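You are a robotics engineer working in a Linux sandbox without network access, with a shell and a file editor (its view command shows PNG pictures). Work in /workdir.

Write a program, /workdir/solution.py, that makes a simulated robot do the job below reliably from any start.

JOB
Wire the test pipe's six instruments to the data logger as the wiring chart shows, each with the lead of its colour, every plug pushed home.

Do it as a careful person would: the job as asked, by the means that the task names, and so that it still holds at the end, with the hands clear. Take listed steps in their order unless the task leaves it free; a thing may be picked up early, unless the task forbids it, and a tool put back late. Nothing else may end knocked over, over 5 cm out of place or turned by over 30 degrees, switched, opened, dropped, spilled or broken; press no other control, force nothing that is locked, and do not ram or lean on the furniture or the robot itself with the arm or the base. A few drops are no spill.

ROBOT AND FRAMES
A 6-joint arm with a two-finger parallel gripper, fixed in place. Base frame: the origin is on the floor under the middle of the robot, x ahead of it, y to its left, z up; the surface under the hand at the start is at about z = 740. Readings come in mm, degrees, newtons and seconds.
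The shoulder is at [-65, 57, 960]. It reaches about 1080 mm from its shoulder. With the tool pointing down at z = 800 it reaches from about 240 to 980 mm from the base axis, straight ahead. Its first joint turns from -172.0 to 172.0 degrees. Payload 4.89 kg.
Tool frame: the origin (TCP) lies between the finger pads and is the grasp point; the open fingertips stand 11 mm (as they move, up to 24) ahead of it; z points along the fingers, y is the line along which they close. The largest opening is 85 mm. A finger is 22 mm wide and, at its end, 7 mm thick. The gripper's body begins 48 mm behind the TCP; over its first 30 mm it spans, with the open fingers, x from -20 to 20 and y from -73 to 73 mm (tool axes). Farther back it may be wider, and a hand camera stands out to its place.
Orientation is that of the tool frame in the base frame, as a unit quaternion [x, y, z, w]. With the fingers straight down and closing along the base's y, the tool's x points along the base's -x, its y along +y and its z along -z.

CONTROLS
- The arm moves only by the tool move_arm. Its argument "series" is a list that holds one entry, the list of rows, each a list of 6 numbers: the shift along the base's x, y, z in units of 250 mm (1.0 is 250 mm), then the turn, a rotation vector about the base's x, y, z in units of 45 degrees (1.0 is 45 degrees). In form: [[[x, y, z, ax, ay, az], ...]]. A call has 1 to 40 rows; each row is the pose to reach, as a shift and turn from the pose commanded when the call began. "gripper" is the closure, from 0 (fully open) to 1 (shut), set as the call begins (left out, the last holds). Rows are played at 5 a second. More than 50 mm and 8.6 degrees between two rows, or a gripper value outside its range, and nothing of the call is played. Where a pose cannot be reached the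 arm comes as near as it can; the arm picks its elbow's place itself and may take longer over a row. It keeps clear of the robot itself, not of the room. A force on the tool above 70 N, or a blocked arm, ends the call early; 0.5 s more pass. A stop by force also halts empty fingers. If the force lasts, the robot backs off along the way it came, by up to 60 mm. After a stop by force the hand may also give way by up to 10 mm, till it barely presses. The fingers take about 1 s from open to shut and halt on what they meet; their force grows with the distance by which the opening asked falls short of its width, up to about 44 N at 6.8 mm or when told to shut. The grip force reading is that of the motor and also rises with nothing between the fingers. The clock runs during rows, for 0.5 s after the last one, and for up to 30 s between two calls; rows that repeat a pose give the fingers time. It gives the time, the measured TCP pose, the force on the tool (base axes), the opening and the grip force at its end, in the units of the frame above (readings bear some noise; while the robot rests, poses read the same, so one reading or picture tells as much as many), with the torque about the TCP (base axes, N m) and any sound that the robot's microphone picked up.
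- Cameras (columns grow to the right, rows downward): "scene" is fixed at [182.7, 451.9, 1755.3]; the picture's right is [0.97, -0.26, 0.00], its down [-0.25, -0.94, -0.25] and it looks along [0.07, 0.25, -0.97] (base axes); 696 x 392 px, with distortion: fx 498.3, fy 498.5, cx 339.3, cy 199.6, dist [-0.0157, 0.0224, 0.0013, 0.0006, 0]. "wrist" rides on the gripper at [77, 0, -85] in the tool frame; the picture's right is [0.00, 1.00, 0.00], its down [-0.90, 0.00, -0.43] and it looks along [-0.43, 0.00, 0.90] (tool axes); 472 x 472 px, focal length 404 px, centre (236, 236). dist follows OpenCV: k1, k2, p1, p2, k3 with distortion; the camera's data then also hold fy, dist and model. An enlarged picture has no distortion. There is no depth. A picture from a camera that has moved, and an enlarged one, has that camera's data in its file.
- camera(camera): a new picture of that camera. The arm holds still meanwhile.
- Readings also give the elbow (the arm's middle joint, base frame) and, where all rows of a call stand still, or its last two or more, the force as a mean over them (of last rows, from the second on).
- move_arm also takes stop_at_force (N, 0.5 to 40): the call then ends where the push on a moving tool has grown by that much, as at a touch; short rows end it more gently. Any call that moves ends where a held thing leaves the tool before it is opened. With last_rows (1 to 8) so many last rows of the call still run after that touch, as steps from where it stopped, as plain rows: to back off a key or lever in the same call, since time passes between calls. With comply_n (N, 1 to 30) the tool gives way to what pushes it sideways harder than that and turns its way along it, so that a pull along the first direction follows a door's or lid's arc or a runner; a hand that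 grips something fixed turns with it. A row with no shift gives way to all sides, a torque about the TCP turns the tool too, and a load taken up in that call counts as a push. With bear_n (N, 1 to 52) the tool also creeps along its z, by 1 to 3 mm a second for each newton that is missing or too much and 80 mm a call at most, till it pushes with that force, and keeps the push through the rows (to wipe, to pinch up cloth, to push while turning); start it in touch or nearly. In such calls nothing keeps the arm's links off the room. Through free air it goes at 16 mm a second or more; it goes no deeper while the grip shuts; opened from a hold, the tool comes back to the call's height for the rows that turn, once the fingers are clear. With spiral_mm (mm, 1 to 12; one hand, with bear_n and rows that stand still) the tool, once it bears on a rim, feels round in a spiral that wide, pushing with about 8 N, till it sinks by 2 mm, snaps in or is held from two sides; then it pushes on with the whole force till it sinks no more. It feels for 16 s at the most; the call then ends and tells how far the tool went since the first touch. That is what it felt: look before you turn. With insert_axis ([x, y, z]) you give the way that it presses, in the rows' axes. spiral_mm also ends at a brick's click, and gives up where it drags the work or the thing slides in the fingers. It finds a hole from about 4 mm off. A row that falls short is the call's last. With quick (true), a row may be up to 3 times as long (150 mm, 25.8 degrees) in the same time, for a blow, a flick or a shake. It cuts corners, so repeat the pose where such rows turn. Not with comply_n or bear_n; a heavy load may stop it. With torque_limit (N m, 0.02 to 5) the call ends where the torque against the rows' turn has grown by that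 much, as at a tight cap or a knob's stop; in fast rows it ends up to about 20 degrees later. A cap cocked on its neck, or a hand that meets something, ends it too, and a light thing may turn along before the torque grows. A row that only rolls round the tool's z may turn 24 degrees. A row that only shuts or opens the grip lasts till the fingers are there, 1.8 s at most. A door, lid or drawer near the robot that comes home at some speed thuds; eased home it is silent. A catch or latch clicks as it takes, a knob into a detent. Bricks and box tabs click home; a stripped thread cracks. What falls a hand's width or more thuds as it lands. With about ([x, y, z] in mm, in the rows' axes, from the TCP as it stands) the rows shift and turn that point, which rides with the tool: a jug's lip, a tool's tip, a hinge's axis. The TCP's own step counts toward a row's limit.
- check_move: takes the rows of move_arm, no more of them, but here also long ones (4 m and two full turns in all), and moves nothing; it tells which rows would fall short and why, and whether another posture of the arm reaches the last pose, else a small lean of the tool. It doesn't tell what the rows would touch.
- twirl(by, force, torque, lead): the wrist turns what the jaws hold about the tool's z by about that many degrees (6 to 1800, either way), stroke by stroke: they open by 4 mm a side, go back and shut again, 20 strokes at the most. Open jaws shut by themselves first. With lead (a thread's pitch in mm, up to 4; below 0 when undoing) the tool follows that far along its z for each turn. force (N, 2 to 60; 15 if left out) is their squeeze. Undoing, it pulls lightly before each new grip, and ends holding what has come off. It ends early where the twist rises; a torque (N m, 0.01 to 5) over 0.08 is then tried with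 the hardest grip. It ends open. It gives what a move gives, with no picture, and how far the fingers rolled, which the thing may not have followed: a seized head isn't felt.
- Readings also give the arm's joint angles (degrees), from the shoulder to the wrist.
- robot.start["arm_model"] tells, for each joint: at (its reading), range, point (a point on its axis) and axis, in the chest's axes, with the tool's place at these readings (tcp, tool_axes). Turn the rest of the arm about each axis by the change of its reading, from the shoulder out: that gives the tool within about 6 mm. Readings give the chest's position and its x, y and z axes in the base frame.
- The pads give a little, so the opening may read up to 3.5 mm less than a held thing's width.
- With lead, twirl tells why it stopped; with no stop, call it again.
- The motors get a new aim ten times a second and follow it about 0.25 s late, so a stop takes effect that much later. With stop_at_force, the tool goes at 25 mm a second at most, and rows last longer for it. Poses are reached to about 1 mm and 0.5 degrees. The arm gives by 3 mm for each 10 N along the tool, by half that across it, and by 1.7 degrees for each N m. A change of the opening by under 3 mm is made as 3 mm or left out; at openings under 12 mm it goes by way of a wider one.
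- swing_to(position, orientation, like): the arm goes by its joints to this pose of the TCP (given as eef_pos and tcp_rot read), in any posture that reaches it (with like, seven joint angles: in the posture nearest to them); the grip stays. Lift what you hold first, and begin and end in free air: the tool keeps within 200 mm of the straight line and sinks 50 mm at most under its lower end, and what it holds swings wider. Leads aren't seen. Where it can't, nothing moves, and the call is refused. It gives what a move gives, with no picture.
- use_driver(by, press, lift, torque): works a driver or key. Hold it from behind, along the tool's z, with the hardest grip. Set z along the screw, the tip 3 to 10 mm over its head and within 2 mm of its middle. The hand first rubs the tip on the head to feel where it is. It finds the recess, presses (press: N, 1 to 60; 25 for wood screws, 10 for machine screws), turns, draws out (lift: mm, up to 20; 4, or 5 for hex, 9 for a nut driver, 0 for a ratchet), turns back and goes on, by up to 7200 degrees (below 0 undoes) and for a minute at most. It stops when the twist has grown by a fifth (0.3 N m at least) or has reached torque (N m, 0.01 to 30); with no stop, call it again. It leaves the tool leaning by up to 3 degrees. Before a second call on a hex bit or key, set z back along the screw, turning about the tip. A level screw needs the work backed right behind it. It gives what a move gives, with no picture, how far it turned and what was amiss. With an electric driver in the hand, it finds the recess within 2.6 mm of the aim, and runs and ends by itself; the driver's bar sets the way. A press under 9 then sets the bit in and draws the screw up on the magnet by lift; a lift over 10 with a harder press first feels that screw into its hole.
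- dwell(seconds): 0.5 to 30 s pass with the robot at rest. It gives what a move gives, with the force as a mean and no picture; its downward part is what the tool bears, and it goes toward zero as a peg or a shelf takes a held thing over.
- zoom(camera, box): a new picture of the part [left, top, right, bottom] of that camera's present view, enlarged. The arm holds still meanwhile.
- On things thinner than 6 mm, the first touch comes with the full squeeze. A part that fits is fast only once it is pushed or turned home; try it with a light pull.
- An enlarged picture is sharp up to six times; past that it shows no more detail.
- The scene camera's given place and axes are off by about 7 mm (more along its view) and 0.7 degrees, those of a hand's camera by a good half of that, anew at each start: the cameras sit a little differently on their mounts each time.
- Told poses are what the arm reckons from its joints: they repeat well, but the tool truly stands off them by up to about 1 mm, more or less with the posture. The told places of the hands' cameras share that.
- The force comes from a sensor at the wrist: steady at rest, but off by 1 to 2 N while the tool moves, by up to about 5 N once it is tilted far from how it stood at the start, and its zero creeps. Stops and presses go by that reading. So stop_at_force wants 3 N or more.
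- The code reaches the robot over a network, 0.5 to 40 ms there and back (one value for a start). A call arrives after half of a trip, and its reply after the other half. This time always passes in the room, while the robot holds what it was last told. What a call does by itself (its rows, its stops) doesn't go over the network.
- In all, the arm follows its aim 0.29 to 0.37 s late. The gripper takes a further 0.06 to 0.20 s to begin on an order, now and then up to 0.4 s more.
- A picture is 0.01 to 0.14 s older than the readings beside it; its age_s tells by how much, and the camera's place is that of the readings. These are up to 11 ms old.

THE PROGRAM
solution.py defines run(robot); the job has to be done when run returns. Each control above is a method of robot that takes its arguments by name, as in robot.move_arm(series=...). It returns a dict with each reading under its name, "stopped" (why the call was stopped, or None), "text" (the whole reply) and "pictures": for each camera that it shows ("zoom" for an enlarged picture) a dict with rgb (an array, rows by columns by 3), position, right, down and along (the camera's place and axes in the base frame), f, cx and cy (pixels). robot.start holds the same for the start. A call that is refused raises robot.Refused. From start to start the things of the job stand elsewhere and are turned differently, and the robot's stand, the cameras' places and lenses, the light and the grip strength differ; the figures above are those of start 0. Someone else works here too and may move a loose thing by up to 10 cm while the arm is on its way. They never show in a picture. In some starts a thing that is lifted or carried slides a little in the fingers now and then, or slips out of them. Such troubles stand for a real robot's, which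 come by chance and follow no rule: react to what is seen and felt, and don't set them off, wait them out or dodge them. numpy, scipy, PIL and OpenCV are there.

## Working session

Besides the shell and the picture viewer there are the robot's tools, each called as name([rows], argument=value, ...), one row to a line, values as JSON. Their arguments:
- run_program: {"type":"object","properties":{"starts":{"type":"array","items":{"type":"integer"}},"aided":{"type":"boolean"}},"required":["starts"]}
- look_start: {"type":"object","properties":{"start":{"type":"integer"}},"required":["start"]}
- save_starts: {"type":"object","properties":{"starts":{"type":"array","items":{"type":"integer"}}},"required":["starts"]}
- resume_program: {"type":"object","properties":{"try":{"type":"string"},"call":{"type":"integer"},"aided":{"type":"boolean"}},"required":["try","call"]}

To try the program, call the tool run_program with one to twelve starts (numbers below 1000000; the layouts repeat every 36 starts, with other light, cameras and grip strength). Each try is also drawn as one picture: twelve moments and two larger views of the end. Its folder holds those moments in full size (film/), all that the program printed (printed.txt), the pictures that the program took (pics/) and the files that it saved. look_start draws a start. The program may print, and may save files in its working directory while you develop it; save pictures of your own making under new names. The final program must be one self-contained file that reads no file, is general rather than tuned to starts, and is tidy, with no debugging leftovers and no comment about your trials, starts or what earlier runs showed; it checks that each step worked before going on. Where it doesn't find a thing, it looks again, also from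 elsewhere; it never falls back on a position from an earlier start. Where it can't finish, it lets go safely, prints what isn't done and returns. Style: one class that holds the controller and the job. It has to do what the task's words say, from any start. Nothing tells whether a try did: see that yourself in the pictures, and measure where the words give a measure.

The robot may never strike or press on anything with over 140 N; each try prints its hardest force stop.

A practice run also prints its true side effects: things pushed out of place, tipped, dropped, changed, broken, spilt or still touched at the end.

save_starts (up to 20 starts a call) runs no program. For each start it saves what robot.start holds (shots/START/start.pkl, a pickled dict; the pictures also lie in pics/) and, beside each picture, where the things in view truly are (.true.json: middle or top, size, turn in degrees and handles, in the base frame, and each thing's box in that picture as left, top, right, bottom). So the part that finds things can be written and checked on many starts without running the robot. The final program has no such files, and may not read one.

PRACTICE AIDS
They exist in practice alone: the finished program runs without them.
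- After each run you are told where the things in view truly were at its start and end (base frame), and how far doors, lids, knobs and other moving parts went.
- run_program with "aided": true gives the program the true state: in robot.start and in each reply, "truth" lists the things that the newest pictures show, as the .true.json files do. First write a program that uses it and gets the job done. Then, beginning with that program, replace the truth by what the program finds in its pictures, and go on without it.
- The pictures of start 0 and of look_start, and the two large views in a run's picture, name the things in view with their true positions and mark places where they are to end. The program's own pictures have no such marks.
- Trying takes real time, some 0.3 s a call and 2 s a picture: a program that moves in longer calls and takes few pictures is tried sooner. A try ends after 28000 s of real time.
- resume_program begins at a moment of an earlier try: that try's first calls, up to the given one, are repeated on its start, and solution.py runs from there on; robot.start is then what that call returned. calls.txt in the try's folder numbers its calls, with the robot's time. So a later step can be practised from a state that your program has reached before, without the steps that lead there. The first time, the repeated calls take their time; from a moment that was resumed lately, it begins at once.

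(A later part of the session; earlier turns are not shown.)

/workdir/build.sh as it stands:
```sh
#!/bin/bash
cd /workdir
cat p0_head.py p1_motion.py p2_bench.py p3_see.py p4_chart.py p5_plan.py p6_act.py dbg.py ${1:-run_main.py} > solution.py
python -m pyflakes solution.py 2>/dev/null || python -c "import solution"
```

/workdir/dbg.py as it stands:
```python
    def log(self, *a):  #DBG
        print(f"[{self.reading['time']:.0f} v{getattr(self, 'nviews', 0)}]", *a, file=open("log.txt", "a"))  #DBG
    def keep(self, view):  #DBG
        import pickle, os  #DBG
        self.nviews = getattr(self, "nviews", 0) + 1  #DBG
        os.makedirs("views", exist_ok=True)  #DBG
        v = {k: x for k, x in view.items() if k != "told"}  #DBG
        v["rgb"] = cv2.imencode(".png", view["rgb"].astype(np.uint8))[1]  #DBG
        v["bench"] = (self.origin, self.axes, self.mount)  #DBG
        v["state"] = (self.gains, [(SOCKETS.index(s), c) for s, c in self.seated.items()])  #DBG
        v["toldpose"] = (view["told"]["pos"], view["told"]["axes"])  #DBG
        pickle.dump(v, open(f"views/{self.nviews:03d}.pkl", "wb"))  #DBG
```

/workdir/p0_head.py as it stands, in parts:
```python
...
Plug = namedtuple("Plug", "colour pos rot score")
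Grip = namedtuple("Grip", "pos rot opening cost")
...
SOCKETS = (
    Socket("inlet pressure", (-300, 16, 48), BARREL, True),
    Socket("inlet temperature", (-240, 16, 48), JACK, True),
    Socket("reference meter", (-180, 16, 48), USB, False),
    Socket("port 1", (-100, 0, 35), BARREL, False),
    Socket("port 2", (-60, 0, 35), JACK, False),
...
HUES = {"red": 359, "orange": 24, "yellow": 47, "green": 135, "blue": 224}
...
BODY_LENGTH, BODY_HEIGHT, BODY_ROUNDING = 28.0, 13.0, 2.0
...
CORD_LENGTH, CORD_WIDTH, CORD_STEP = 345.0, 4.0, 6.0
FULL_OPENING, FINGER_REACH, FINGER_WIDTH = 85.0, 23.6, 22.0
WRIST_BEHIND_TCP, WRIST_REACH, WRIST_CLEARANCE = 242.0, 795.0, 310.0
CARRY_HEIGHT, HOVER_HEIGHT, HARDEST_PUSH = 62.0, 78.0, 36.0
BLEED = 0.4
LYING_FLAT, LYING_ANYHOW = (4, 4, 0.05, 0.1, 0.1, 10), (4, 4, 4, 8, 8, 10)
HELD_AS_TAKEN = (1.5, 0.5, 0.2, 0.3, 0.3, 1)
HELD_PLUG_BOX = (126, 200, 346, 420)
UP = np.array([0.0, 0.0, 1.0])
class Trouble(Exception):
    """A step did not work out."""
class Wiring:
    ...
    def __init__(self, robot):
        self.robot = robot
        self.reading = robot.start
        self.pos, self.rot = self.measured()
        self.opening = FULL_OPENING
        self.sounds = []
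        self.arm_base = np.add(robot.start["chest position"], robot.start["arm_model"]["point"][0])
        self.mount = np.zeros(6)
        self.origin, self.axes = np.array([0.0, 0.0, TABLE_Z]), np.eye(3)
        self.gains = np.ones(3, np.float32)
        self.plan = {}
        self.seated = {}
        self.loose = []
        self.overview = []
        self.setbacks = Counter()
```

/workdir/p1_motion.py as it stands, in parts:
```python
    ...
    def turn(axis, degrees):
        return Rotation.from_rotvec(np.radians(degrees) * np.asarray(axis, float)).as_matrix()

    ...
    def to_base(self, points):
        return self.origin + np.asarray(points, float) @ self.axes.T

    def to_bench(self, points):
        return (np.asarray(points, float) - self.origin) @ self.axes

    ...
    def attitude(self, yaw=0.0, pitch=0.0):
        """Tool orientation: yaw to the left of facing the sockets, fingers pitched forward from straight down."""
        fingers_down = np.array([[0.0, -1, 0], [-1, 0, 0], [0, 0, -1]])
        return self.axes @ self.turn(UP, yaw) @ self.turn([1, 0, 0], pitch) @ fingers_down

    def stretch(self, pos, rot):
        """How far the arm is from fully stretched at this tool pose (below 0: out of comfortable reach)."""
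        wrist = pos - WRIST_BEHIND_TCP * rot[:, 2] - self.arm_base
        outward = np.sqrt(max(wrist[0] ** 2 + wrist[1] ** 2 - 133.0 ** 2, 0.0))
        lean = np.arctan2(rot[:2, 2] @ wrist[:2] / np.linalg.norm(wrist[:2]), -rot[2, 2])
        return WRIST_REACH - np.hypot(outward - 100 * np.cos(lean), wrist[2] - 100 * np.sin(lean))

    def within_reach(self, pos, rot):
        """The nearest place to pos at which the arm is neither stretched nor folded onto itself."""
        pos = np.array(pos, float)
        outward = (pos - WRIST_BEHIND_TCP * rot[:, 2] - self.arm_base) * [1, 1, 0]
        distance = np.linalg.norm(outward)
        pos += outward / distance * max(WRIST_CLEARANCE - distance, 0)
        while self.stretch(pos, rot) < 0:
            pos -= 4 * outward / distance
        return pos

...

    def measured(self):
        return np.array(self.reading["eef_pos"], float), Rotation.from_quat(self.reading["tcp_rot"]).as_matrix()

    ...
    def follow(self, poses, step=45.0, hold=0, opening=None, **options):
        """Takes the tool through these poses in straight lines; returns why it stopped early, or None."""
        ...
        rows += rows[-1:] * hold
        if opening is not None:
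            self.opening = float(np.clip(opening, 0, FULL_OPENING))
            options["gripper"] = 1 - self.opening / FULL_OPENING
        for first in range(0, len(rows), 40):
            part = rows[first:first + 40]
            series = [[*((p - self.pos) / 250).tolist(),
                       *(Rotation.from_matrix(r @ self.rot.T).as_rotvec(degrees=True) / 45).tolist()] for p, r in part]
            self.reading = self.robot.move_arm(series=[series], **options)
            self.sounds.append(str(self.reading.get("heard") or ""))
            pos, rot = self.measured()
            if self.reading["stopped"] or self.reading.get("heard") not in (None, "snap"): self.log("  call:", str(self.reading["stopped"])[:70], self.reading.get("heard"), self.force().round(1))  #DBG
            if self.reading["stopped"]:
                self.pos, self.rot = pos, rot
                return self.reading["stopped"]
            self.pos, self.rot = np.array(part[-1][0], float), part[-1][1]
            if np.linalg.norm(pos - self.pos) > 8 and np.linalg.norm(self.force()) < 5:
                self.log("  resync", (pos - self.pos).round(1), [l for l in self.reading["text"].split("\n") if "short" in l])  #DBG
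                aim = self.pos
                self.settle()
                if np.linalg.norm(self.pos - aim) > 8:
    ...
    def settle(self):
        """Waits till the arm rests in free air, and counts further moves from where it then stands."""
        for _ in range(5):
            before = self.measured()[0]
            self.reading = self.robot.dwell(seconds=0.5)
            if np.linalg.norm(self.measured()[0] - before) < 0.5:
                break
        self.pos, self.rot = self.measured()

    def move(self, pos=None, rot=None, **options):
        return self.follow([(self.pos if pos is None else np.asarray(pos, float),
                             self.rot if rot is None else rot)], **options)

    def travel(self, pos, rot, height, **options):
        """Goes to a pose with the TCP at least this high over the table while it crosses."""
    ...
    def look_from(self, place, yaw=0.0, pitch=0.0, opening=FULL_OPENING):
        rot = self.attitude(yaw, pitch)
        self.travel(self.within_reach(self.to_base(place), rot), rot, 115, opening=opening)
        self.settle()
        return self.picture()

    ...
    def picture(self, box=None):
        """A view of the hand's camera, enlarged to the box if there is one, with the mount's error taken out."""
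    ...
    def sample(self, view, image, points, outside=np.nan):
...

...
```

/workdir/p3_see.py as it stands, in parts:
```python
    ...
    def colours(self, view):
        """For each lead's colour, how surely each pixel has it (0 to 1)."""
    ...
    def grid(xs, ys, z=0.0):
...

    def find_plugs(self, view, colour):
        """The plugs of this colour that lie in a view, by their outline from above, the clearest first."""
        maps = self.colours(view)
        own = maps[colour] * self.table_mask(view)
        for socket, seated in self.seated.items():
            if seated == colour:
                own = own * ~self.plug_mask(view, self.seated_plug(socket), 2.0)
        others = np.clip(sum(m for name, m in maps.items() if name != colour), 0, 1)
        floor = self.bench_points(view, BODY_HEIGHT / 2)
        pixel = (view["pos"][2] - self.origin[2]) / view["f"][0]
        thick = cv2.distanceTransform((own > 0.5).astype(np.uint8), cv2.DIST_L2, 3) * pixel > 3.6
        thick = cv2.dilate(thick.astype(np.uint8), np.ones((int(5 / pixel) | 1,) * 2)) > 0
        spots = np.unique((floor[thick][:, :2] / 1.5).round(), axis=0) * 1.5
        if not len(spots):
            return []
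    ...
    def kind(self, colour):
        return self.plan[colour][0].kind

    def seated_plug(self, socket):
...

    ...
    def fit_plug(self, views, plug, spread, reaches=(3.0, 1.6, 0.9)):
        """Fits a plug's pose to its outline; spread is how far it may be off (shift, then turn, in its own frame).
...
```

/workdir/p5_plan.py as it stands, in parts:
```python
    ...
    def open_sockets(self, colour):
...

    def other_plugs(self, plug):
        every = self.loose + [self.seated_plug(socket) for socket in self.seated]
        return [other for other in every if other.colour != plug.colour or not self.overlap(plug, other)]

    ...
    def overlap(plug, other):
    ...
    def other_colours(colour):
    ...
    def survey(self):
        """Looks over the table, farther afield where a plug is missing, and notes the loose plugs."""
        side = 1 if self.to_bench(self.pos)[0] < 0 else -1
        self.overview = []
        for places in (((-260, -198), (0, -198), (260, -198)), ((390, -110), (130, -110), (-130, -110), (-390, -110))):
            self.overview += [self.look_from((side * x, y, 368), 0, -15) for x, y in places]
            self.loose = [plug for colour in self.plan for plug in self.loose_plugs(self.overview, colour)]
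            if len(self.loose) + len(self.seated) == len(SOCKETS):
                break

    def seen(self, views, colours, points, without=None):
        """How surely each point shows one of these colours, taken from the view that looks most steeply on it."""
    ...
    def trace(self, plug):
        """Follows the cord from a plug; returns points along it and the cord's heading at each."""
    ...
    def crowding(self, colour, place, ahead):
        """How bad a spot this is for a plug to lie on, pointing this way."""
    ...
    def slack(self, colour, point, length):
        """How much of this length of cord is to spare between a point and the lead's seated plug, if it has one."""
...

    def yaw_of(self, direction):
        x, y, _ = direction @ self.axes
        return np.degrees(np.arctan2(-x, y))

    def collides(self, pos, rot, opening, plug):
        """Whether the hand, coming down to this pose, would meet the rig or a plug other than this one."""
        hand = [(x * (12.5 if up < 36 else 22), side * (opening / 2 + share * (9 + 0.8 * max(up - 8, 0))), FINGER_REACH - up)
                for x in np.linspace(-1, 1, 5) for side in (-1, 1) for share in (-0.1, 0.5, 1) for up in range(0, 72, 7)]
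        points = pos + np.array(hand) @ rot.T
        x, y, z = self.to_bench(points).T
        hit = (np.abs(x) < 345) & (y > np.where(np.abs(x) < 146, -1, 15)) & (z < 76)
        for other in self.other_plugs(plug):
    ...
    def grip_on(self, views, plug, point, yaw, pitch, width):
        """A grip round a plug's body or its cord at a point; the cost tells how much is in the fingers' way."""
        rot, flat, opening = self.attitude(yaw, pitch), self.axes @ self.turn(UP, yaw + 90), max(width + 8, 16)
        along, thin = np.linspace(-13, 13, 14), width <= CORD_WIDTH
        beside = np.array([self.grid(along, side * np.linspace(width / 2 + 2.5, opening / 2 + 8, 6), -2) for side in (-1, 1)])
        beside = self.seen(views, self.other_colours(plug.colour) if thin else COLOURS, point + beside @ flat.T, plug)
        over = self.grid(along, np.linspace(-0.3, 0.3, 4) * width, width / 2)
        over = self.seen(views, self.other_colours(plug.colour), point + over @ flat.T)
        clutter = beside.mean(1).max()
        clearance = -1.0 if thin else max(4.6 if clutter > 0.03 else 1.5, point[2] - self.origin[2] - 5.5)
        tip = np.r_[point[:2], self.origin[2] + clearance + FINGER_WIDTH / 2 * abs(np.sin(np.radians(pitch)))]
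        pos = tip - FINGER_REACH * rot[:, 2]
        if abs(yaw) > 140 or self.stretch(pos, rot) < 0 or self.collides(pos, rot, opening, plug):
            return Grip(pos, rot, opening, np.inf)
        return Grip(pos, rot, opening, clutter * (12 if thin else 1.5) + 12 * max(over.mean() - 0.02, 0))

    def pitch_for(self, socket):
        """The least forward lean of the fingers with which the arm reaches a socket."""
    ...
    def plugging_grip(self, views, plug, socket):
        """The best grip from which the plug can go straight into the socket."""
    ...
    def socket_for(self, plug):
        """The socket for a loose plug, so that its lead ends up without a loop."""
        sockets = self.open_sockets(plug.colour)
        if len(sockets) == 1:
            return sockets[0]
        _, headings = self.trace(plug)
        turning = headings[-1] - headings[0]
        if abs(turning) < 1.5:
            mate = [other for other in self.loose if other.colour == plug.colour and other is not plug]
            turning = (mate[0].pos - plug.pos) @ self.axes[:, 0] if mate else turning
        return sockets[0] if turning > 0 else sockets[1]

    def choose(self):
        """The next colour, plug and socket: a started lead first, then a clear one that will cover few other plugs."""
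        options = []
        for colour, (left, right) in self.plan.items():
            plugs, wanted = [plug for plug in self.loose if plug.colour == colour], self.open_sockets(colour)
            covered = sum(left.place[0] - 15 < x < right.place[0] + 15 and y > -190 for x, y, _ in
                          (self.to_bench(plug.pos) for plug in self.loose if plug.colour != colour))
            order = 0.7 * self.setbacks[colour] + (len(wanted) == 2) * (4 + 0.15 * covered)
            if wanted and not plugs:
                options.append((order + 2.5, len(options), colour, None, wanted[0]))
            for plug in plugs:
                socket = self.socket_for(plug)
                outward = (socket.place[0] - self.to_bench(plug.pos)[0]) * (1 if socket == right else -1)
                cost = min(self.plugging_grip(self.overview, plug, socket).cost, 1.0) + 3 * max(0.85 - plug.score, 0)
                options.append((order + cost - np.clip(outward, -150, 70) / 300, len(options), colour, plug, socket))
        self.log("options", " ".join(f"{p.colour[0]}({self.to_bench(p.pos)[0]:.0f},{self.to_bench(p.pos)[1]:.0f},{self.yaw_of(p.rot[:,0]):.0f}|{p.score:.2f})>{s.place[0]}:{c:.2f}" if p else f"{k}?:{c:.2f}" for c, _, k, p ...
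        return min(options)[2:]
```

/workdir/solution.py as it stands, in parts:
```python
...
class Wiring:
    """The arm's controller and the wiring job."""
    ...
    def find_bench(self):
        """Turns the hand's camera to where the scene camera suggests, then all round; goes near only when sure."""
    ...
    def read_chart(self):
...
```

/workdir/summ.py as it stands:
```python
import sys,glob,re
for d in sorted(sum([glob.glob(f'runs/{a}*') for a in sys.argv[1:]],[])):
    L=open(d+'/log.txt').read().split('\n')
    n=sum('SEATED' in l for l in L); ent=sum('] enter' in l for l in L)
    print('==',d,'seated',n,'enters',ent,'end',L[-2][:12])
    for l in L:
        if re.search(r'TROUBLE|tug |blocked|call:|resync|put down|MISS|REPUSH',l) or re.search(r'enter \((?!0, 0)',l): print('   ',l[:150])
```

View /workdir/tmp/a.png

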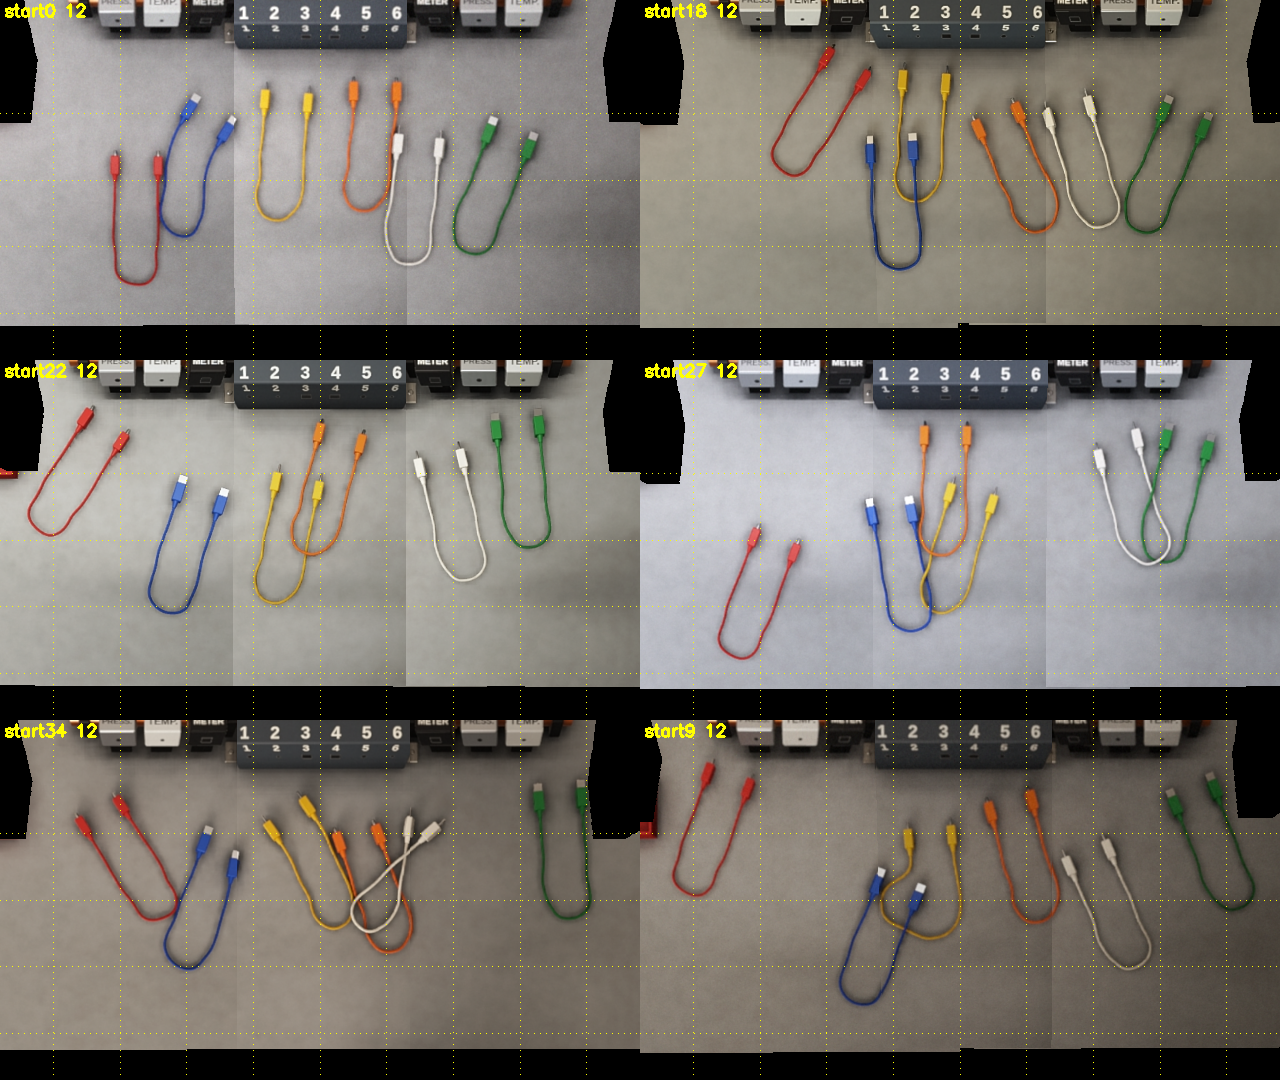

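```bash
cd /workdir && python summ.py 011_start22 | cut -c1-170; python - <<'E'
import pickle,glob,numpy as np
from util import *
import solution as S
for k in (0,3,9,22,27):
    class R: pass
    r=R(); r.start=pickle.load(open(f'shots/{k}/start.pkl','rb')); w=S.Wiring(r)
    d=w.pos-w.arm_base; j=r.start['joint angles']
    print(k,w.arm_base.round(),w.pos.round(),j, 'bearing',np.degrees(np.arctan2(d[1],d[0])).round(1),'asin',np.degrees(np.arcsin(133/np.hypot(*d[:2]))).round(1), 'tool heading',np.degrees(np.arctan2(-w.rot[1,0],-w.rot[0,0])).round(1))
print(r.start['arm_model']['range'])
E
```

```text
== runs/011_start22 seated 11 enters 20 end [1222 v168] 
    [129 v22] enter (0, 2) 5.2 [-0.3  1.2] [-1.  -6.7 -0.6]
    [414 v58] TROUBLE (held) a cord hangs over the red plug
    [414 v58] put down [-299.  -80.    6.]
    [424 v58] TROUBLE a cord hangs over the red plug
    [430 v58]   call: None thud [ 0.1 -0.6 -1.4]
    [461 v64] TROUBLE (held) a cord hangs over the red plug
    [461 v64] put down [-300.  -80.    6.]
    [470 v64] TROUBLE a cord hangs over the red plug
    [477 v64]   call: None thud [ 0.5  0.1 -1.1]
    [485 v67] tug red 0.32 6 [-234.  -63.    6.] 26 0 [ 32. -64.   0.]
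    [542 v75] TROUBLE (held) a cord hangs over the red plug
    [542 v75] put down [-299.  -80.    6.]
    [551 v75] TROUBLE a cord hangs over the red plug
    [558 v75]   call: None thud [ 0.3 -0.2 -0.6]
    [590 v81] TROUBLE (held) a cord hangs over the red plug
    [590 v81] put down [-300.  -80.    6.]
    [599 v81] TROUBLE a cord hangs over the red plug
    [613 v84] tug red 0.28 6 [-230.  -69.    6.] 26 0 [ 21. -43.   0.]
    [682 v93] enter (0, 2) -1.9 [-1.  -0.1] [  1.8 -28.7   0.6]
    [688 v94] enter (0, -2) -0.2 [-0.5 -2.4] [  3.9 -22.1   3.4]
    [694 v95] enter (0, 4) -1.0 [-1.2  3.2] [  2.7 -23.9   2.5]
    [700 v96] enter (0, -4) 0.4 [-0.2 -3.3] [  2.2 -19.5   3.2]
    [707 v97] enter (2.5, 0) -0.9 [ 2.6 -0.9] [  4.  -23.3   2.1]
    [714 v98] enter (-2.5, 0) 0.2 [-1.9 -1.5] [  3.1 -22.2   1.4]
    [715 v99] TROUBLE (held) the yellow plug does not go into inlet temperature
    [715 v99] put down [-262.  -80.    6.]
    [722 v99]   call: stopped in row 10: the force on the tool changed by as much as was ask None [0.3 0.3 0.6]
    [725 v99]   call: stopped in row 3: the force on the tool changed by as much as was aske None [0.7 0.8 1.9]
    [725 v99] TROUBLE the yellow plug does not go into inlet temperature
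    [857 v117] TROUBLE (held) a cord hangs over the red plug
    [857 v117] put down [-300.  -80.    6.]
    [866 v117] TROUBLE a cord hangs over the red plug
    [895 v122]   call: stopped in row 16: the force on the tool changed by as much as was ask None [0.2 0.8 1.9]
    [895 v122] TROUBLE the fingers met something on the way down
    [917 v127] blocked inf
    [917 v127] tug red 1.36 16 [-227. -140.    4.] 47 0 [ 74. -70.   0.]
    [946 v132] tug yellow 2.01 25 [ -40. -225.    2.] 2 0 [   3. -102.    0.]
    [976 v137] tug red 0.58 6 [-179. -214.    6.] 69 -60 [  7. -47.   0.]
    [1092 v152] enter (0, 2) 4.8 [-0.1  1.1] [ 0.6 -5.6 -0.8]
    [1138 v158] TROUBLE (held) a cord hangs over the red plug
    [1138 v158] put down [-300.  -80.    6.]
    [1147 v158]   call: stopped in row 3: the force on the tool changed by as much as was aske None [-0.4 -0.4  0.4]
    [1147 v158] TROUBLE a cord hangs over the red plug
    [1184 v164] TROUBLE (held) a cord hangs over the red plug
    [1184 v164] put down [-300.  -80.    6.]
    [1193 v164] TROUBLE a cord hangs over the red plug
    [1206 v167] tug red 0.28 6 [-290. -115.    6.] 16 0 [ 13. -46.   0.]
0 [ 60.   0. 960.] [ 134.  484. 1050.] [65.4, -1.3, 0.0, 105.0, 103.7, 90.0, 65.4] bearing 81.2 asin 15.8 tool heading -0.0
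3 [ 60.   0. 960.] [ 441.  334. 1092.] [25.9, 0.1, 0.0, 97.4, 97.5, 90.0, 25.9] bearing 41.2 asin 15.2 tool heading -0.0
9 [ 60.  -0. 960.] [ 476.  335. 1048.] [24.2, 4.9, 0.0, 98.7, 103.6, 89.9, 24.4] bearing 38.8 asin 14.4 tool heading -0.1
22 [ 60.  -0. 960.] [ 306.  567. 1029.] [54.0, 16.8, 0.0, 87.3, 104.2, 90.0, 54.1] bearing 66.5 asin 12.4 tool heading -0.0
27 [ 60.  -0. 960.] [ 295.  510. 1051.] [51.4, 8.4, 0.0, 94.5, 103.0, 90.0, 51.3] bearing 65.3 asin 13.7 tool heading 0.1
[[-170.0, 170.0], [-95.0, 112.0], [0.0, 0.0], [2.0, 164.0], [-66.0, 273.0], [-170.0, 170.0], [-175.0, 175.0]]
```

```bash
cd /workdir && mkdir -p old && cp p*.py dbg.py old/ && python - <<'E'
import re
def sub(f,a,b,n=1):
    s=open(f).read(); assert s.count(a)>=1,(f,a); 
    if n: assert s.count(a)==n,(f,a,s.count(a))
    open(f,'w').write(s.replace(a,b))
sub('p0_head.py',', 16, 48)',', 16, 48.8)',6); sub('p0_head.py',', 0, 35)',', 0, 35.8)',6)
sub('p0_head.py','85.0, 23.6, 22.0','85.0, 24.4, 22.0')
sub('p0_head.py','WRIST_BEHIND_TCP, WRIST_REACH, WRIST_CLEARANCE = 242.0, 795.0, 310.0','WRIST_BEHIND_TCP, WRIST_ASIDE, WRIST_REACH, WRIST_CLEARANCE = 242.0, 133.0, 795.0, 310.0')
sub('p0_head.py','BLEED = 0.4\n','WIRED_LEADS_END, SPARE_LEADS_END, LEAD_SPACING = -200.0, -411.0, 115.0\nROUNDS = 36\nBLEED = 0.4\n')
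sub('p0_head.py','HELD_AS_TAKEN = (1.5, 0.5, 0.2, 0.3, 0.3, 1)','HELD_AS_TAKEN, HELD_ANYHOW = (1.5, 0.5, 0.2, 0.3, 0.3, 1), (4, 0.5, 3, 0.3, 12, 1)\nIN_SOCKET = (4, 1, 0.3, 0.5, 1, 3)')
sub('p1_motion.py','133.0 ** 2','WRIST_ASIDE ** 2')
sub('p1_motion.py','''    def within_reach(self''','''    def yaw_of(self, direction):
        x, y, _ = direction @ self.axes
        return np.degrees(np.arctan2(-x, y))

    def can_turn(self, pos, yaw):
        """Whether the arm's last joint allows the tool this yaw at this place."""
        outward = pos - self.arm_base
        shoulder = self.yaw_of(outward) - np.degrees(np.arcsin(min(WRIST_ASIDE / np.hypot(*outward[:2]), 1)))
        return abs(yaw) < 150 and abs(shoulder - yaw) < 150

    def within_reach(self''')
sub('p1_motion.py','''            self.reading = self.robot.move_arm(series=[series], **options)
            self.sounds.append(str(self.reading.get("heard") or ""))
''','''            self.note(self.robot.move_arm(series=[series], **options))
''')
sub('p1_motion.py','''            self.reading = self.robot.dwell(seconds=0.5)
''','''            self.note(self.robot.dwell(seconds=0.5))
''')
sub('p1_motion.py','''    def measured(self):''','''    def note(self, reading):
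        self.reading = reading
        self.sounds += str(reading.get("heard") or "")
        if reading["stopped"] or reading.get("heard") not in (None, "snap"): self.log("  call:", str(reading["stopped"])[:50], reading.get("heard"), self.force().round(1))  #DBG

    def measured(self):''')
s=open('p1_motion.py').read()
s=s.replace('''            if self.reading["stopped"] or self.reading.get("heard") not in (None, "snap"): self.log("  call:", str(self.reading["stopped"])[:70], self.reading.get("heard"), self.force().round(1))  #DBG\n''','')
open('p1_motion.py','w').write(s)
sub('p0_head.py','self.sounds = []','self.sounds = ""')
sub('p3_see.py','''        for socket, seated in self.seated.items():
            if seated == colour:
''','''        for socket in self.plan[colour]:
            if socket in self.seated:
''')
sub('dbg.py','[(SOCKETS.index(s), c) for s, c in self.seated.items()]','[(SOCKETS.index(s), c) for s, c in self.seated.items()]')
sub('p5_plan.py','''    def yaw_of(self, direction):
        x, y, _ = direction @ self.axes
        return np.degrees(np.arctan2(-x, y))

''','')
sub('p5_plan.py','if abs(yaw) > 140 or self.stretch','if not self.can_turn(pos, yaw) or self.stretch')
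sub('p5_plan.py','((-260, -198), (0, -198), (260, -198))','((-260, -223), (0, -223), (260, -223))')
s=open('p5_plan.py').read()
i=s.index('    def choose(self):')
s=s[:i]+'''    def choose(self):
        """The next colour, plug and socket: a started lead first, and of a lead the plug that moves off its mate."""
        options = []
        for colour, (_, right) in self.plan.items():
            plugs, wanted = self.plugs_of(colour), self.open_sockets(colour)
            order = 0.7 * self.setbacks[colour] + 4 * (len(wanted) == 2)
            if wanted and not plugs:
                options.append((order + 2.5, len(options), colour, None, wanted[0]))
            for plug in plugs:
                socket = self.socket_for(plug)
                outward = (socket.place[0] - self.to_bench(plug.pos)[0]) * (1 if socket == right else -1)
                cost = min(self.plugging_grip(self.overview, plug, socket).cost, 1.0) + 3 * max(0.85 - plug.score, 0)
                options.append((order + cost - np.clip(outward, -150, 70) / 300, len(options), colour, plug, socket))
        self.log("options", " ".join(f"{p.colour[0]}({self.to_bench(p.pos)[0]:.0f},{self.to_bench(p.pos)[1]:.0f},{self.yaw_of(p.rot[:,0]):.0f}|{p.score:.2f})>{s.place[0]}:{c:.2f}" if p else f"{k}?:{c:.2f}" for c, _, k, p, s in sorted(options)))  #DBG
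        return min(options)[2:]
'''
s=s.replace('''    def other_plugs(self, plug):''','''    def plugs_of(self, colour):
        return [plug for plug in self.loose if plug.colour == colour]

    def other_plugs(self, plug):''')
s=s.replace('''mate = [other for other in self.loose if other.colour == plug.colour and other is not plug]''','''mate = [other for other in self.plugs_of(plug.colour) if other is not plug]''')
open('p5_plan.py','w').write(s)
E
cat > p6_act.py <<'E'

    # ---------------------------------------------------------------- taking and putting down

    def hover(self, point, yaw, pitch):
        """Brings the half-open fingers over a point of the bench; returns the view from there."""
        rot = self.attitude(yaw, pitch)
        tip = np.r_[point[:2], self.origin[2] + HOVER_HEIGHT]
        self.travel(self.within_reach(tip - FINGER_REACH * rot[:, 2], rot), rot, HOVER_HEIGHT + 35, opening=40)
        self.settle()
        return self.picture()

    def inspect(self, plug, pitch):
        """Looks at a plug from beside and from straight over it; returns its pose and the two views."""
        yaw = self.yaw_of(plug.rot[:, 0])
        flat = self.axes @ self.turn(UP, yaw + 90)
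        side = 60 if flat[:, 1] @ (self.arm_base - plug.pos) * (np.linalg.norm((plug.pos - self.arm_base)[:2]) - 550) > 0 else -60
        place = self.to_bench(plug.pos + flat @ [10 - pitch * 1.5, side, 0])
        views = [self.look_from((*place[:2], 135), yaw, pitch, 40)]
        near = [other for other in self.find_plugs(views[0], plug.colour) if self.overlap(plug, other)
                and other.rot[:, 0] @ plug.rot[:, 0] > 0.8]
        plug = self.fit_plug(views, near[0] if near else plug, LYING_FLAT)
        if plug.score > 0.3:
            views.append(self.hover(plug.pos, yaw, pitch))
            free, plug = self.fit_plug(views, plug, LYING_ANYHOW), self.fit_plug(views, plug, LYING_FLAT)
            self.log("inspect", plug.colour, self.to_bench(free.pos).round(1), Rotation.from_matrix(self.axes.T @ free.rot).as_euler("ZYX", degrees=True).round(1), round(free.score, 2), round(plug.score, 2))  #DBG
            if free.pos[2] - plug.pos[2] > 1.5 or abs(free.rot[2, 0]) > 0.1:
                plug = free
        if plug.score <= 0.3:
            raise Trouble(f"the {plug.colour} plug is not where it was seen")
        return plug, views

    def grasp(self, grip, widths):
        """Goes down on a grip and shuts the fingers, which must then stand within these widths."""
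        self.move(grip.pos + UP * (self.pos[2] - grip.pos[2]), grip.rot, opening=grip.opening, hold=2)
        if self.move(grip.pos, step=5, hold=1, stop_at_force=6) and self.pos[2] > grip.pos[2] + 3:
            raise Trouble("the fingers met something on the way down")
        force = self.force().round(1)  #DBG
        self.move(opening=0)
        self.log("grasp", self.to_bench(self.measured()[0]).round(1), round(grip.cost, 2), force, self.force().round(1), self.reading["grip_width"], self.reading["finger_force"])  #DBG
        if not widths[0] < self.reading["grip_width"] < widths[1]:
            raise Trouble("the fingers did not shut on what they were meant to")

    def take_plug(self, plug, grip):
        """Grips a plug's body; returns its pose in the tool's frame."""
        width = self.kind(plug.colour).width
        self.grasp(grip, (width - 1.2, width + 1.2))
        held = self.in_hand(plug)
        return held._replace(pos=held.pos * [1, 0, 1])

    def take_cord(self, plug, point, yaw):
        """Finds a plug's cord near a point, from straight over it, and grips it there."""
        view = self.hover(point, yaw, 0)
        frames = [(aside, skew) for aside in range(-12, 13) for skew in range(-20, 21, 5)]
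        strips = [point + self.grid(np.arange(-9, 10, 3.0), aside + np.array([-1.5, 0, 1.5]))
                  @ (self.axes @ self.turn(UP, yaw + skew + 90)).T for aside, skew in frames]
        cover = self.seen([view], (plug.colour,), np.array(strips)).mean(1)
        best = (cover - np.abs(frames) @ [0.01, 0.001]).argmax()
        grip = self.grip_on([view], plug, strips[best].mean(0), yaw + frames[best][1], 0, CORD_WIDTH)
        if cover[best] < 0.5 or grip.cost == np.inf:
            raise Trouble(f"the {plug.colour} cord is not where it was seen")
        self.grasp(grip, (1.0, 7.0))

    def let_go(self):
        """Eases any push, opens the fingers a little and lifts the hand straight up."""
        self.move(*self.measured())
        if self.opening == 0:
            self.move(opening=max(self.reading["grip_width"] + 8, 16))
        self.move(np.r_[self.pos[:2], max(self.pos[2], self.origin[2] + HOVER_HEIGHT + 25)], step=15)

    def put_down(self, held):
        """Lays the held plug on a clear spot of the table, drawing it backward as it comes down."""
        x, y, _ = self.to_bench(self.in_room(held).pos)
        spots = [self.to_base((x + dx, depth, BODY_HEIGHT / 2)) for dx in range(-120, 121, 20) for depth in range(-260, -79, 20)]
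        spot = self.to_bench(min(spots, key=lambda spot: self.crowding(held.colour, spot, self.axes[:, 1])
                                 + np.linalg.norm(self.to_bench(spot)[:2] - (x, y)) / 400
                                 + max(70 - self.slack(held.colour, spot, CORD_LENGTH), 0) / 10))
        self.log("put down", spot.round())  #DBG
        away = self.pos + self.axes[:, 1] * min(-55 - y, 0)
        over, rot = self.tool_pose(held, (spot[0], min(spot[1] + 35, -55), CARRY_HEIGHT))
        self.follow([(away, self.rot), (np.r_[away[:2], over[2]], self.rot), (over, rot)], step=10, stop_at_force=12)
        low = self.origin[2] + FINGER_REACH * -self.rot[2, 2] + FINGER_WIDTH / 2 * abs(self.rot[2, 0]) + 1.5
        self.move(np.r_[self.pos[:2], low + 6], step=5, stop_at_force=6)
        self.move(self.pos - 35 * self.axes[:, 1], step=5, stop_at_force=6)
        self.move(np.r_[self.pos[:2], low], step=2, stop_at_force=4)
        self.move(opening=40)
        self.picture()  #DBG

    # ---------------------------------------------------------------- arranging the leads

    def cord_grips(self, plug, path, indices):
        """The ways to grip a cord at these points of its path: index, direction to the plug, yaw and cost."""
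        for k in indices:
            if k + 2 < len(path):
                ahead = (path[k - 2] - path[k + 2]) * [1, 1, 0]
                yaw = (self.yaw_of(ahead) + 90) % 180 - 90
                cost = self.grip_on(self.overview, plug, path[k], yaw, 0, CORD_WIDTH).cost
                if cost < np.inf:
                    yield k, ahead / np.linalg.norm(ahead), yaw, cost

    def draw_back(self, colour, x):
        """Takes a loose lead by the middle of its cord and draws it to its place, far from the sockets."""
        options, middle = [], round(CORD_LENGTH / CORD_STEP / 2)
        for plug in self.plugs_of(colour):
            path = self.trace(plug)[0]
            for k, _, yaw, cost in self.cord_grips(plug, path, range(middle - 8, middle + 9)):
                options.append((cost + abs(k - middle) / 12, len(options), plug, path[k], yaw))
        if not options:
            raise Trouble(f"the {colour} cord can't be taken near its middle")
        cost, _, plug, point, yaw = min(options)
        self.log("draw", colour, round(cost, 2), self.to_bench(point).round(), round(yaw), x)  #DBG
        self.take_cord(plug, point, yaw)
        rot = self.attitude(np.copysign(90, yaw))
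        end = self.within_reach(self.to_base((x, SPARE_LEADS_END, FINGER_REACH + 17)), rot)
        self.follow([(np.r_[self.pos[:2], end[2]], self.rot), (end, rot)], step=10, stop_at_force=8)
        self.log("drawn", self.to_bench(self.pos).round(), self.force().round(1), self.reading["grip_width"])  #DBG

    def make_room(self):
        """Lays the leads out side by side, so far back that no wired lead will come to lie on a loose plug."""
        tries = Counter()
        while True:
            self.survey()
            places = {colour: self.to_bench([plug.pos for plug in self.plugs_of(colour)])
                      for colour in self.plan if self.plugs_of(colour)}
            self.log("places", " ".join(f"{p.colour[0]}({self.to_bench(p.pos)[0]:.0f},{self.to_bench(p.pos)[1]:.0f},{self.yaw_of(p.rot[:,0]):.0f}|{p.score:.2f})" for p in self.loose))  #DBG
            row = sorted(places, key=lambda colour: places[colour][:, 0].mean())
            near = [colour for colour in row if places[colour][:, 1].max() > WIRED_LEADS_END and tries[colour] < 2]
            if not near:
                return
            colour = min(near, key=lambda colour: (tries[colour], places[colour][:, 1].mean()))
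            tries[colour] += 1
            self.attempt(self.draw_back, colour, (row.index(colour) - (len(row) - 1) / 2) * LEAD_SPACING)

    def crossing(self, colour, start, end):
        """How much of other leads lies across the fingers' way from one point of the table to another."""
        length = np.linalg.norm(end - start)
        frame = self.axes @ self.turn(UP, self.yaw_of(end - start) + 90)
        lane = start + self.grid(np.arange(0, length + 16, 2.0), np.arange(-14, 15, 4.0)) @ frame.T
        across = self.seen(self.overview, self.other_colours(colour), lane).reshape(8, -1).mean(0)
        return ndimage.uniform_filter1d(across, 8).max()

    def tug(self, colour, plug):
        """Draws a plug that can't be taken where it lies, or can't be made out, into the open by its cord."""
        if plug is None:
            mates = [self.seated_plug(socket) for socket in self.plan[colour] if socket in self.seated]
            if not mates:
                raise Trouble(f"the {colour} lead is not in sight")
            path = self.trace(mates[0])[0][::-1]
            plug = Plug(colour, path[0], np.eye(3), 0.0)
        else:
            path = np.r_[[plug.pos - k * CORD_STEP * plug.rot[:, 0] for k in range(4)], self.trace(plug)[0]]
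        options = []
        for k, ahead, yaw, cost in self.cord_grips(plug, path, range(6, 40)):
            for swing in range(-60, 61, 20):
                for steps in (8, 12, 17):
                    way = np.r_[path[:k], path[k] - np.outer(np.arange(steps + 1) * CORD_STEP, self.turn(UP, swing) @ ahead)]
                    pointing = (way[steps] - way[steps + 4]) * [1, 1, 0]
                    spot = self.crowding(colour, way[steps], pointing / np.linalg.norm(pointing))
                    taut = max(25 - self.slack(colour, way[-1], CORD_LENGTH - (k - 4) * CORD_STEP), 0) / 10
                    risk = taut + 15 * self.crossing(colour, path[k], way[-1])
                    if self.can_turn(way[-1], yaw + swing) and self.to_bench(way[-1])[1] < -35:
                        effort = k / 30 + abs(swing) / 200 + steps / 100
                        options.append((cost + spot + risk + effort, k, yaw, swing, tuple(way[-1] - path[k])))
        if not options:
            raise Trouble(f"the {colour} cord can't be taken anywhere")
        cost, k, yaw, swing, pull = min(options)
        self.log("tug", colour, round(cost, 2), k, self.to_bench(path[k]).round(), round(yaw), swing, (np.array(pull) @ self.axes).round())  #DBG
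        self.take_cord(plug, path[k], yaw)
        self.follow([(self.pos + 6 * UP, self.rot), (self.pos + 6 * UP + pull, self.turn(UP, swing) @ self.rot)],
                    step=5, stop_at_force=8)
        self.log("tugged", self.force().round(1), self.reading["grip_width"])  #DBG
        self.picture()  #DBG

    # ---------------------------------------------------------------- plugging in

    def in_hand(self, plug):
        """A plug's pose in the tool's frame, given that the pads square it."""
        pos, rot = self.measured()
        ahead = plug.rot[:, 0] @ rot * [1, 0, 1]
        ahead /= np.linalg.norm(ahead)
        across = np.array([0, np.sign(plug.rot[:, 1] @ rot[:, 1]), 0])
        return plug._replace(pos=(plug.pos - pos) @ rot, rot=np.array([ahead, across, np.cross(ahead, across)]).T)

    def in_room(self, held):
        pos, rot = self.measured()
        return held._replace(pos=pos + rot @ held.pos, rot=rot @ held.rot)

    def look_at_held(self, held):
        """Measures how the plug sits in the fingers now, and makes sure that no other cord hangs over its pin."""
        view, expected = self.picture(HELD_PLUG_BOX), self.in_room(held)
        plug = self.fit_plug([view], expected, HELD_AS_TAKEN, (4.0, 2.0, 1.0))
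        free = self.fit_plug([view], expected, HELD_ANYHOW, (6.0, 3.0, 1.5, 1.0))
        for q in (plug, free): self.log("held", ((q.pos - expected.pos) @ q.rot).round(2), Rotation.from_matrix(expected.rot.T @ q.rot).as_rotvec(degrees=True).round(1), round(q.score, 2))  #DBG
        if np.linalg.norm(plug.pos - expected.pos) > 2.5 or free.score > plug.score + 0.15:
            plug = free
        before = self.grid(BODY_LENGTH / 2 + np.arange(3.5, self.kind(held.colour).pin), np.arange(-4, 4.5), 6)
        others = np.max([self.colours(view)[colour] for colour in HUES if colour != held.colour], 0)
        draped = self.sample(view, others, (plug.pos + before @ plug.rot.T)[None], 0.0).mean()
        if plug.score < 0.4 or not -8 < np.degrees(np.arcsin(plug.rot[:, 0] @ self.rot[:, 2])) < 38:
            raise Trouble(f"the {held.colour} plug sits badly in the fingers")
        if draped > 0.15:
            raise Trouble(f"a cord hangs over the {held.colour} plug")
        return self.in_hand(plug)

    def tool_pose(self, held, place):
        """The tool pose that puts the held plug at this place of the bench, level and facing the sockets."""
        rot = self.axes @ self.turn(UP, 90) @ held.rot.T
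        return self.to_base(place) - rot @ held.pos, rot

    def before_socket(self, held, socket, gap, aside=(0, 0)):
        """The tool pose that leaves this gap between the plug's body and the socket's face."""
        return self.tool_pose(held, np.add(socket.place, (aside[0], -BODY_LENGTH / 2 - gap, aside[1])))

    def offset(self, held, socket):
        """The gap between the held plug's body and the socket's face, and how far it stands aside and above."""
        x, y, z = self.to_bench(self.in_room(held).pos) - socket.place
        return -y - BODY_LENGTH / 2, (x, z)

    def carry(self, held, socket, backward):
        """Draws the held plug back this far, lifts it over the others and brings it just before its socket."""
        plug = self.in_room(held)
        drawn = 2 * UP - backward * plug.rot[:, 0] * [1, 1, 0]
        _, y, z = self.to_bench(plug.pos + drawn)
        lifted = self.pos + drawn + UP * (CARRY_HEIGHT - z)
        arrival, rot = self.before_socket(held, socket, socket.kind.pin + 7)
        poses = [(self.pos + 2 * UP, self.rot), (self.pos + drawn, self.rot), (lifted, self.rot),
                 (lifted + self.axes[:, 1] * min(-55 - y, 0), self.rot),
                 self.tool_pose(held, (socket.place[0], -55, CARRY_HEIGHT)),
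                 (arrival + UP * (CARRY_HEIGHT - socket.place[2]), rot), (arrival, rot)]
        stopped = self.follow(poses, step=15, stop_at_force=9)
        if stopped or self.reading["grip_width"] < self.kind(held.colour).width - 3.5:
            raise Trouble(f"the {held.colour} plug did not arrive ({stopped})")
        self.settle()

    def enter(self, held, socket, aside):
        """Feeds the pin to the socket; returns whether it went in."""
        pin = socket.kind.pin
        if self.move(*self.before_socket(held, socket, pin + 3, aside), step=5):
            raise Trouble(f"the {held.colour} plug can't be brought before {socket.name}")
        self.settle()
        self.move(*self.before_socket(held, socket, pin + 2, aside))
        self.move(*self.before_socket(held, socket, pin - 6, aside), step=2, hold=2)
        self.log("enter", aside, round(pin - self.offset(held, socket)[0], 1), np.round(self.offset(held, socket)[1], 1), (self.force() @ self.axes).round(1))  #DBG
        return self.offset(held, socket)[0] < pin - 1.5

    def push_home(self, held, socket):
        """Pushes the entered plug on, yielding sideways, till it snaps in or the force is used up."""
        snaps = self.sounds.count("snap")
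        for beyond in (2, 5, 8, 11, 14):
            self.move(*self.before_socket(held, socket, -beyond, self.offset(held, socket)[1]), step=2, hold=2)
            self.log("push", beyond, round(self.offset(held, socket)[0], 1), np.round(self.offset(held, socket)[1], 1), (self.force() @ self.axes).round(1), self.reading.get("heard"))  #DBG
            snapped, push = self.sounds.count("snap") > snaps, -self.force() @ self.axes[:, 1]
            if (snapped and push > 12) or push > HARDEST_PUSH - 6:
                break
        return snapped

    def plug_in(self, held, socket):
        """Feels for the socket's mouth round where it should be, and pushes the plug home."""
        pushes = 0
        for aside in ((0, 0), (0, 2), (0, -2), (0, 4), (0, -4), (2.5, 0), (-2.5, 0)):
            if self.enter(held, socket, aside):
                if self.push_home(held, socket):
                    return
                pushes += 1
            self.picture(HELD_PLUG_BOX)  #DBG
            self.move(self.measured()[0] - self.axes[:, 1] * (socket.kind.pin + 3 - self.offset(held, socket)[0]), step=3)
            if pushes == 2:
                break
        raise Trouble(f"the {held.colour} plug does not go into {socket.name}")

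    # ---------------------------------------------------------------- checking

    def look_at_seat(self, socket):
        """The plug in a socket, how far it seems to stand out of it, and the view; no plug if none is there."""
        seat = self.seated_plug(socket)
        view = self.hover(seat.pos, 0, self.pitch_for(socket))
        plug = max((self.fit_plug([view], seat._replace(pos=seat.pos - out * seat.rot[:, 0]), IN_SOCKET)
                    for out in (0, 4, 8)), key=lambda plug: plug.score)
        self.log("seat", socket.name, ((seat.pos - plug.pos) @ seat.rot).round(2), round(plug.score, 2))  #DBG
        return plug if plug.score > 0.35 else None, (seat.pos - plug.pos) @ seat.rot[:, 0], view

    def check_seat(self, socket):
        """Keeps a socket among the wired ones only if its plug is home; one that has crept out is pushed in again."""
        gap_before = self.seated.pop(socket)
        plug, gap, view = self.look_at_seat(socket)
        if plug and gap > gap_before + 0.8:
            self.log("REPUSH", socket.name)  #DBG
            pitch = self.pitch_for(socket)
            rot = self.attitude(0, pitch)
            grip = Grip(plug.pos - 3 * plug.rot[:, 0] - (FINGER_REACH - 4) * rot[:, 2], rot, self.kind(plug.colour).width + 8, 0.0)
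            self.push_home(self.take_plug(plug, grip), socket)
            self.let_go()
            plug, gap, view = self.look_at_seat(socket)
        if not plug or gap > 3.5:
            raise Trouble(f"{socket.name} has lost its plug")
        self.seated[socket] = gap

    def check_seats(self):
        self.sounds = ""
        for socket in SOCKETS:
            if socket in self.seated:
                self.attempt(self.check_seat, socket)

    # ---------------------------------------------------------------- the job

    def attempt(self, step, *arguments):
        """Carries out a step, and leaves the hand empty and raised whether it works out or not."""
        try:
            step(*arguments)
        except Trouble as trouble:
            self.log("TROUBLE", trouble)  #DBG
            print(f"setback: {trouble}")
        if self.opening == 0 or self.to_bench(self.pos)[2] < HOVER_HEIGHT:
            self.let_go()

    def wire_next(self):
        """Seats one more plug, or makes one easier to take."""
        self.survey()
        colour, plug, socket = self.choose()
        self.setbacks[colour] += 1
        if plug is None or self.setbacks[colour] % 3 == 0 or not self.can_turn(plug.pos, self.yaw_of(plug.rot[:, 0])):
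            return self.tug(colour, plug)
        plug, views = self.inspect(plug, self.pitch_for(socket))
        grip = self.plugging_grip(views, plug, socket)
        if grip.cost > 0.8:
            self.log("blocked", grip.cost)  #DBG
            return self.tug(colour, plug)
        nose = plug.pos + self.grid(np.arange(4, 38, 2.0), np.arange(-10, 11, 2.0), 3) @ plug.rot.T
        covered = self.seen(views, tuple(HUES), nose, plug).mean() > 0.02
        held = self.take_plug(plug, grip)
        try:
            self.carry(held, socket, 35 if covered else 0)
            held = self.look_at_held(held)
            self.fault("put_down", socket)  #DBG
            self.plug_in(held, socket)
        except Trouble as trouble:
            self.log("TROUBLE (held)", trouble)  #DBG
            if self.reading["grip_width"] > CORD_WIDTH / 2:
                self.put_down(held)
            raise
        self.log("SEATED", colour, socket.name, covered)  #DBG
        self.fault("pull", socket)  #DBG
        self.let_go()
        self.seated[socket] = 1.4
        self.check_seat(socket)
        self.setbacks[colour] = 0

    def work(self):
        try:
            self.find_bench()
            self.read_chart()
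            self.make_room()
            for _ in range(ROUNDS):
                self.attempt(self.wire_next)
                while len(self.seated) == len(SOCKETS) or "pop" in self.sounds:
                    self.check_seats()
                    if len(self.seated) == len(SOCKETS) and "pop" not in self.sounds:
                        return self.finish()
        except (Trouble, self.robot.Refused) as trouble:
            print(f"stopped: {trouble}")
        self.finish()

    def finish(self):
        self.let_go()
        self.move(self.within_reach(self.pos + 120 * UP - 150 * self.axes[:, 1], self.rot))
        missing = [socket.name for socket in SOCKETS if socket not in self.seated]
        self.log("END", missing)  #DBG
        print(f"not wired: {', '.join(missing)}" if missing else "all six instruments are wired")
E
cat >> dbg.py <<'E'
    FAULTS = {}  #DBG
    def fault(self, what, socket):  #DBG
        done = self.__dict__.setdefault("faults", set())  #DBG
        how = self.FAULTS.get((what, socket.name))  #DBG
        if how and (what, socket) not in done:  #DBG
            done.add((what, socket))  #DBG
            self.log("FAULT", what, socket.name, how)  #DBG
            if what == "put_down":  #DBG
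                raise Trouble("test")  #DBG
            self.move(*self.measured())  #DBG
            self.move(self.pos - how * self.axes[:, 1], step=1, hold=2)  #DBG
            self.log("pulled", (self.force() @ self.axes).round(1))  #DBG
E
./build.sh; sed -i 's/TROUBLE|tug /TROUBLE|FAULT|END|tug /' summ.py; grep -n "sounds" solution.py
```

```text
70:        self.sounds = ""
136:        self.sounds += str(reading.get("heard") or "")
1069:        snaps = self.sounds.count("snap")
1073:            snapped, push = self.sounds.count("snap") > snaps, -self.force() @ self.axes[:, 1]
1120:        self.sounds = ""
1176:                while len(self.seated) == len(SOCKETS) or "pop" in self.sounds:
1178:                    if len(self.seated) == len(SOCKETS) and "pop" not in self.sounds:
```

```bash
cd /workdir && python - <<'E'
s=open('p6_act.py').read()
a=s.index('                self.attempt(self.wire_next)\n'); b=s.index('        except (Trouble, self.robot.Refused)')
s=s[:a]+'''                if len(self.seated) < len(SOCKETS) and "pop" not in self.sounds:
                    self.attempt(self.wire_next)
                elif self.check_seats():
                    break
'''+s[b:]
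s=s.replace('''    def check_seats(self):
        self.sounds = ""
        for socket in SOCKETS:
            if socket in self.seated:
                self.attempt(self.check_seat, socket)
''','''    def check_seats(self):
        """Goes over all wired sockets; returns whether the job is done."""
        self.sounds = ""
        for socket in SOCKETS:
            if socket in self.seated:
                self.attempt(self.check_seat, socket)
        return len(self.seated) == len(SOCKETS) and "pop" not in self.sounds
''')
s=s.replace('''        side = 60 if flat[:, 1] @ (self.arm_base - plug.pos) * (np.linalg.norm((plug.pos - self.arm_base)[:2]) - 550) > 0 else -60
''','''        outward = (plug.pos - self.arm_base) * [1, 1, 0]
        side = np.copysign(60, flat[:, 1] @ outward * (550 - np.linalg.norm(outward)))
''')
open('p6_act.py','w').write(s)
E
./build.sh; wc -l p*.py dbg.py solution.py; grep -c "def " solution.py; grep -o "def [a-z_]*" solution.py | sort | uniq -d
```

```text
    80 p0_head.py
   180 p1_motion.py
   162 p2_bench.py
   188 p3_see.py
    35 p4_chart.py
   177 p5_plan.py
   369 p6_act.py
    24 dbg.py
  1219 solution.py
  2434 total
104
def misses
```

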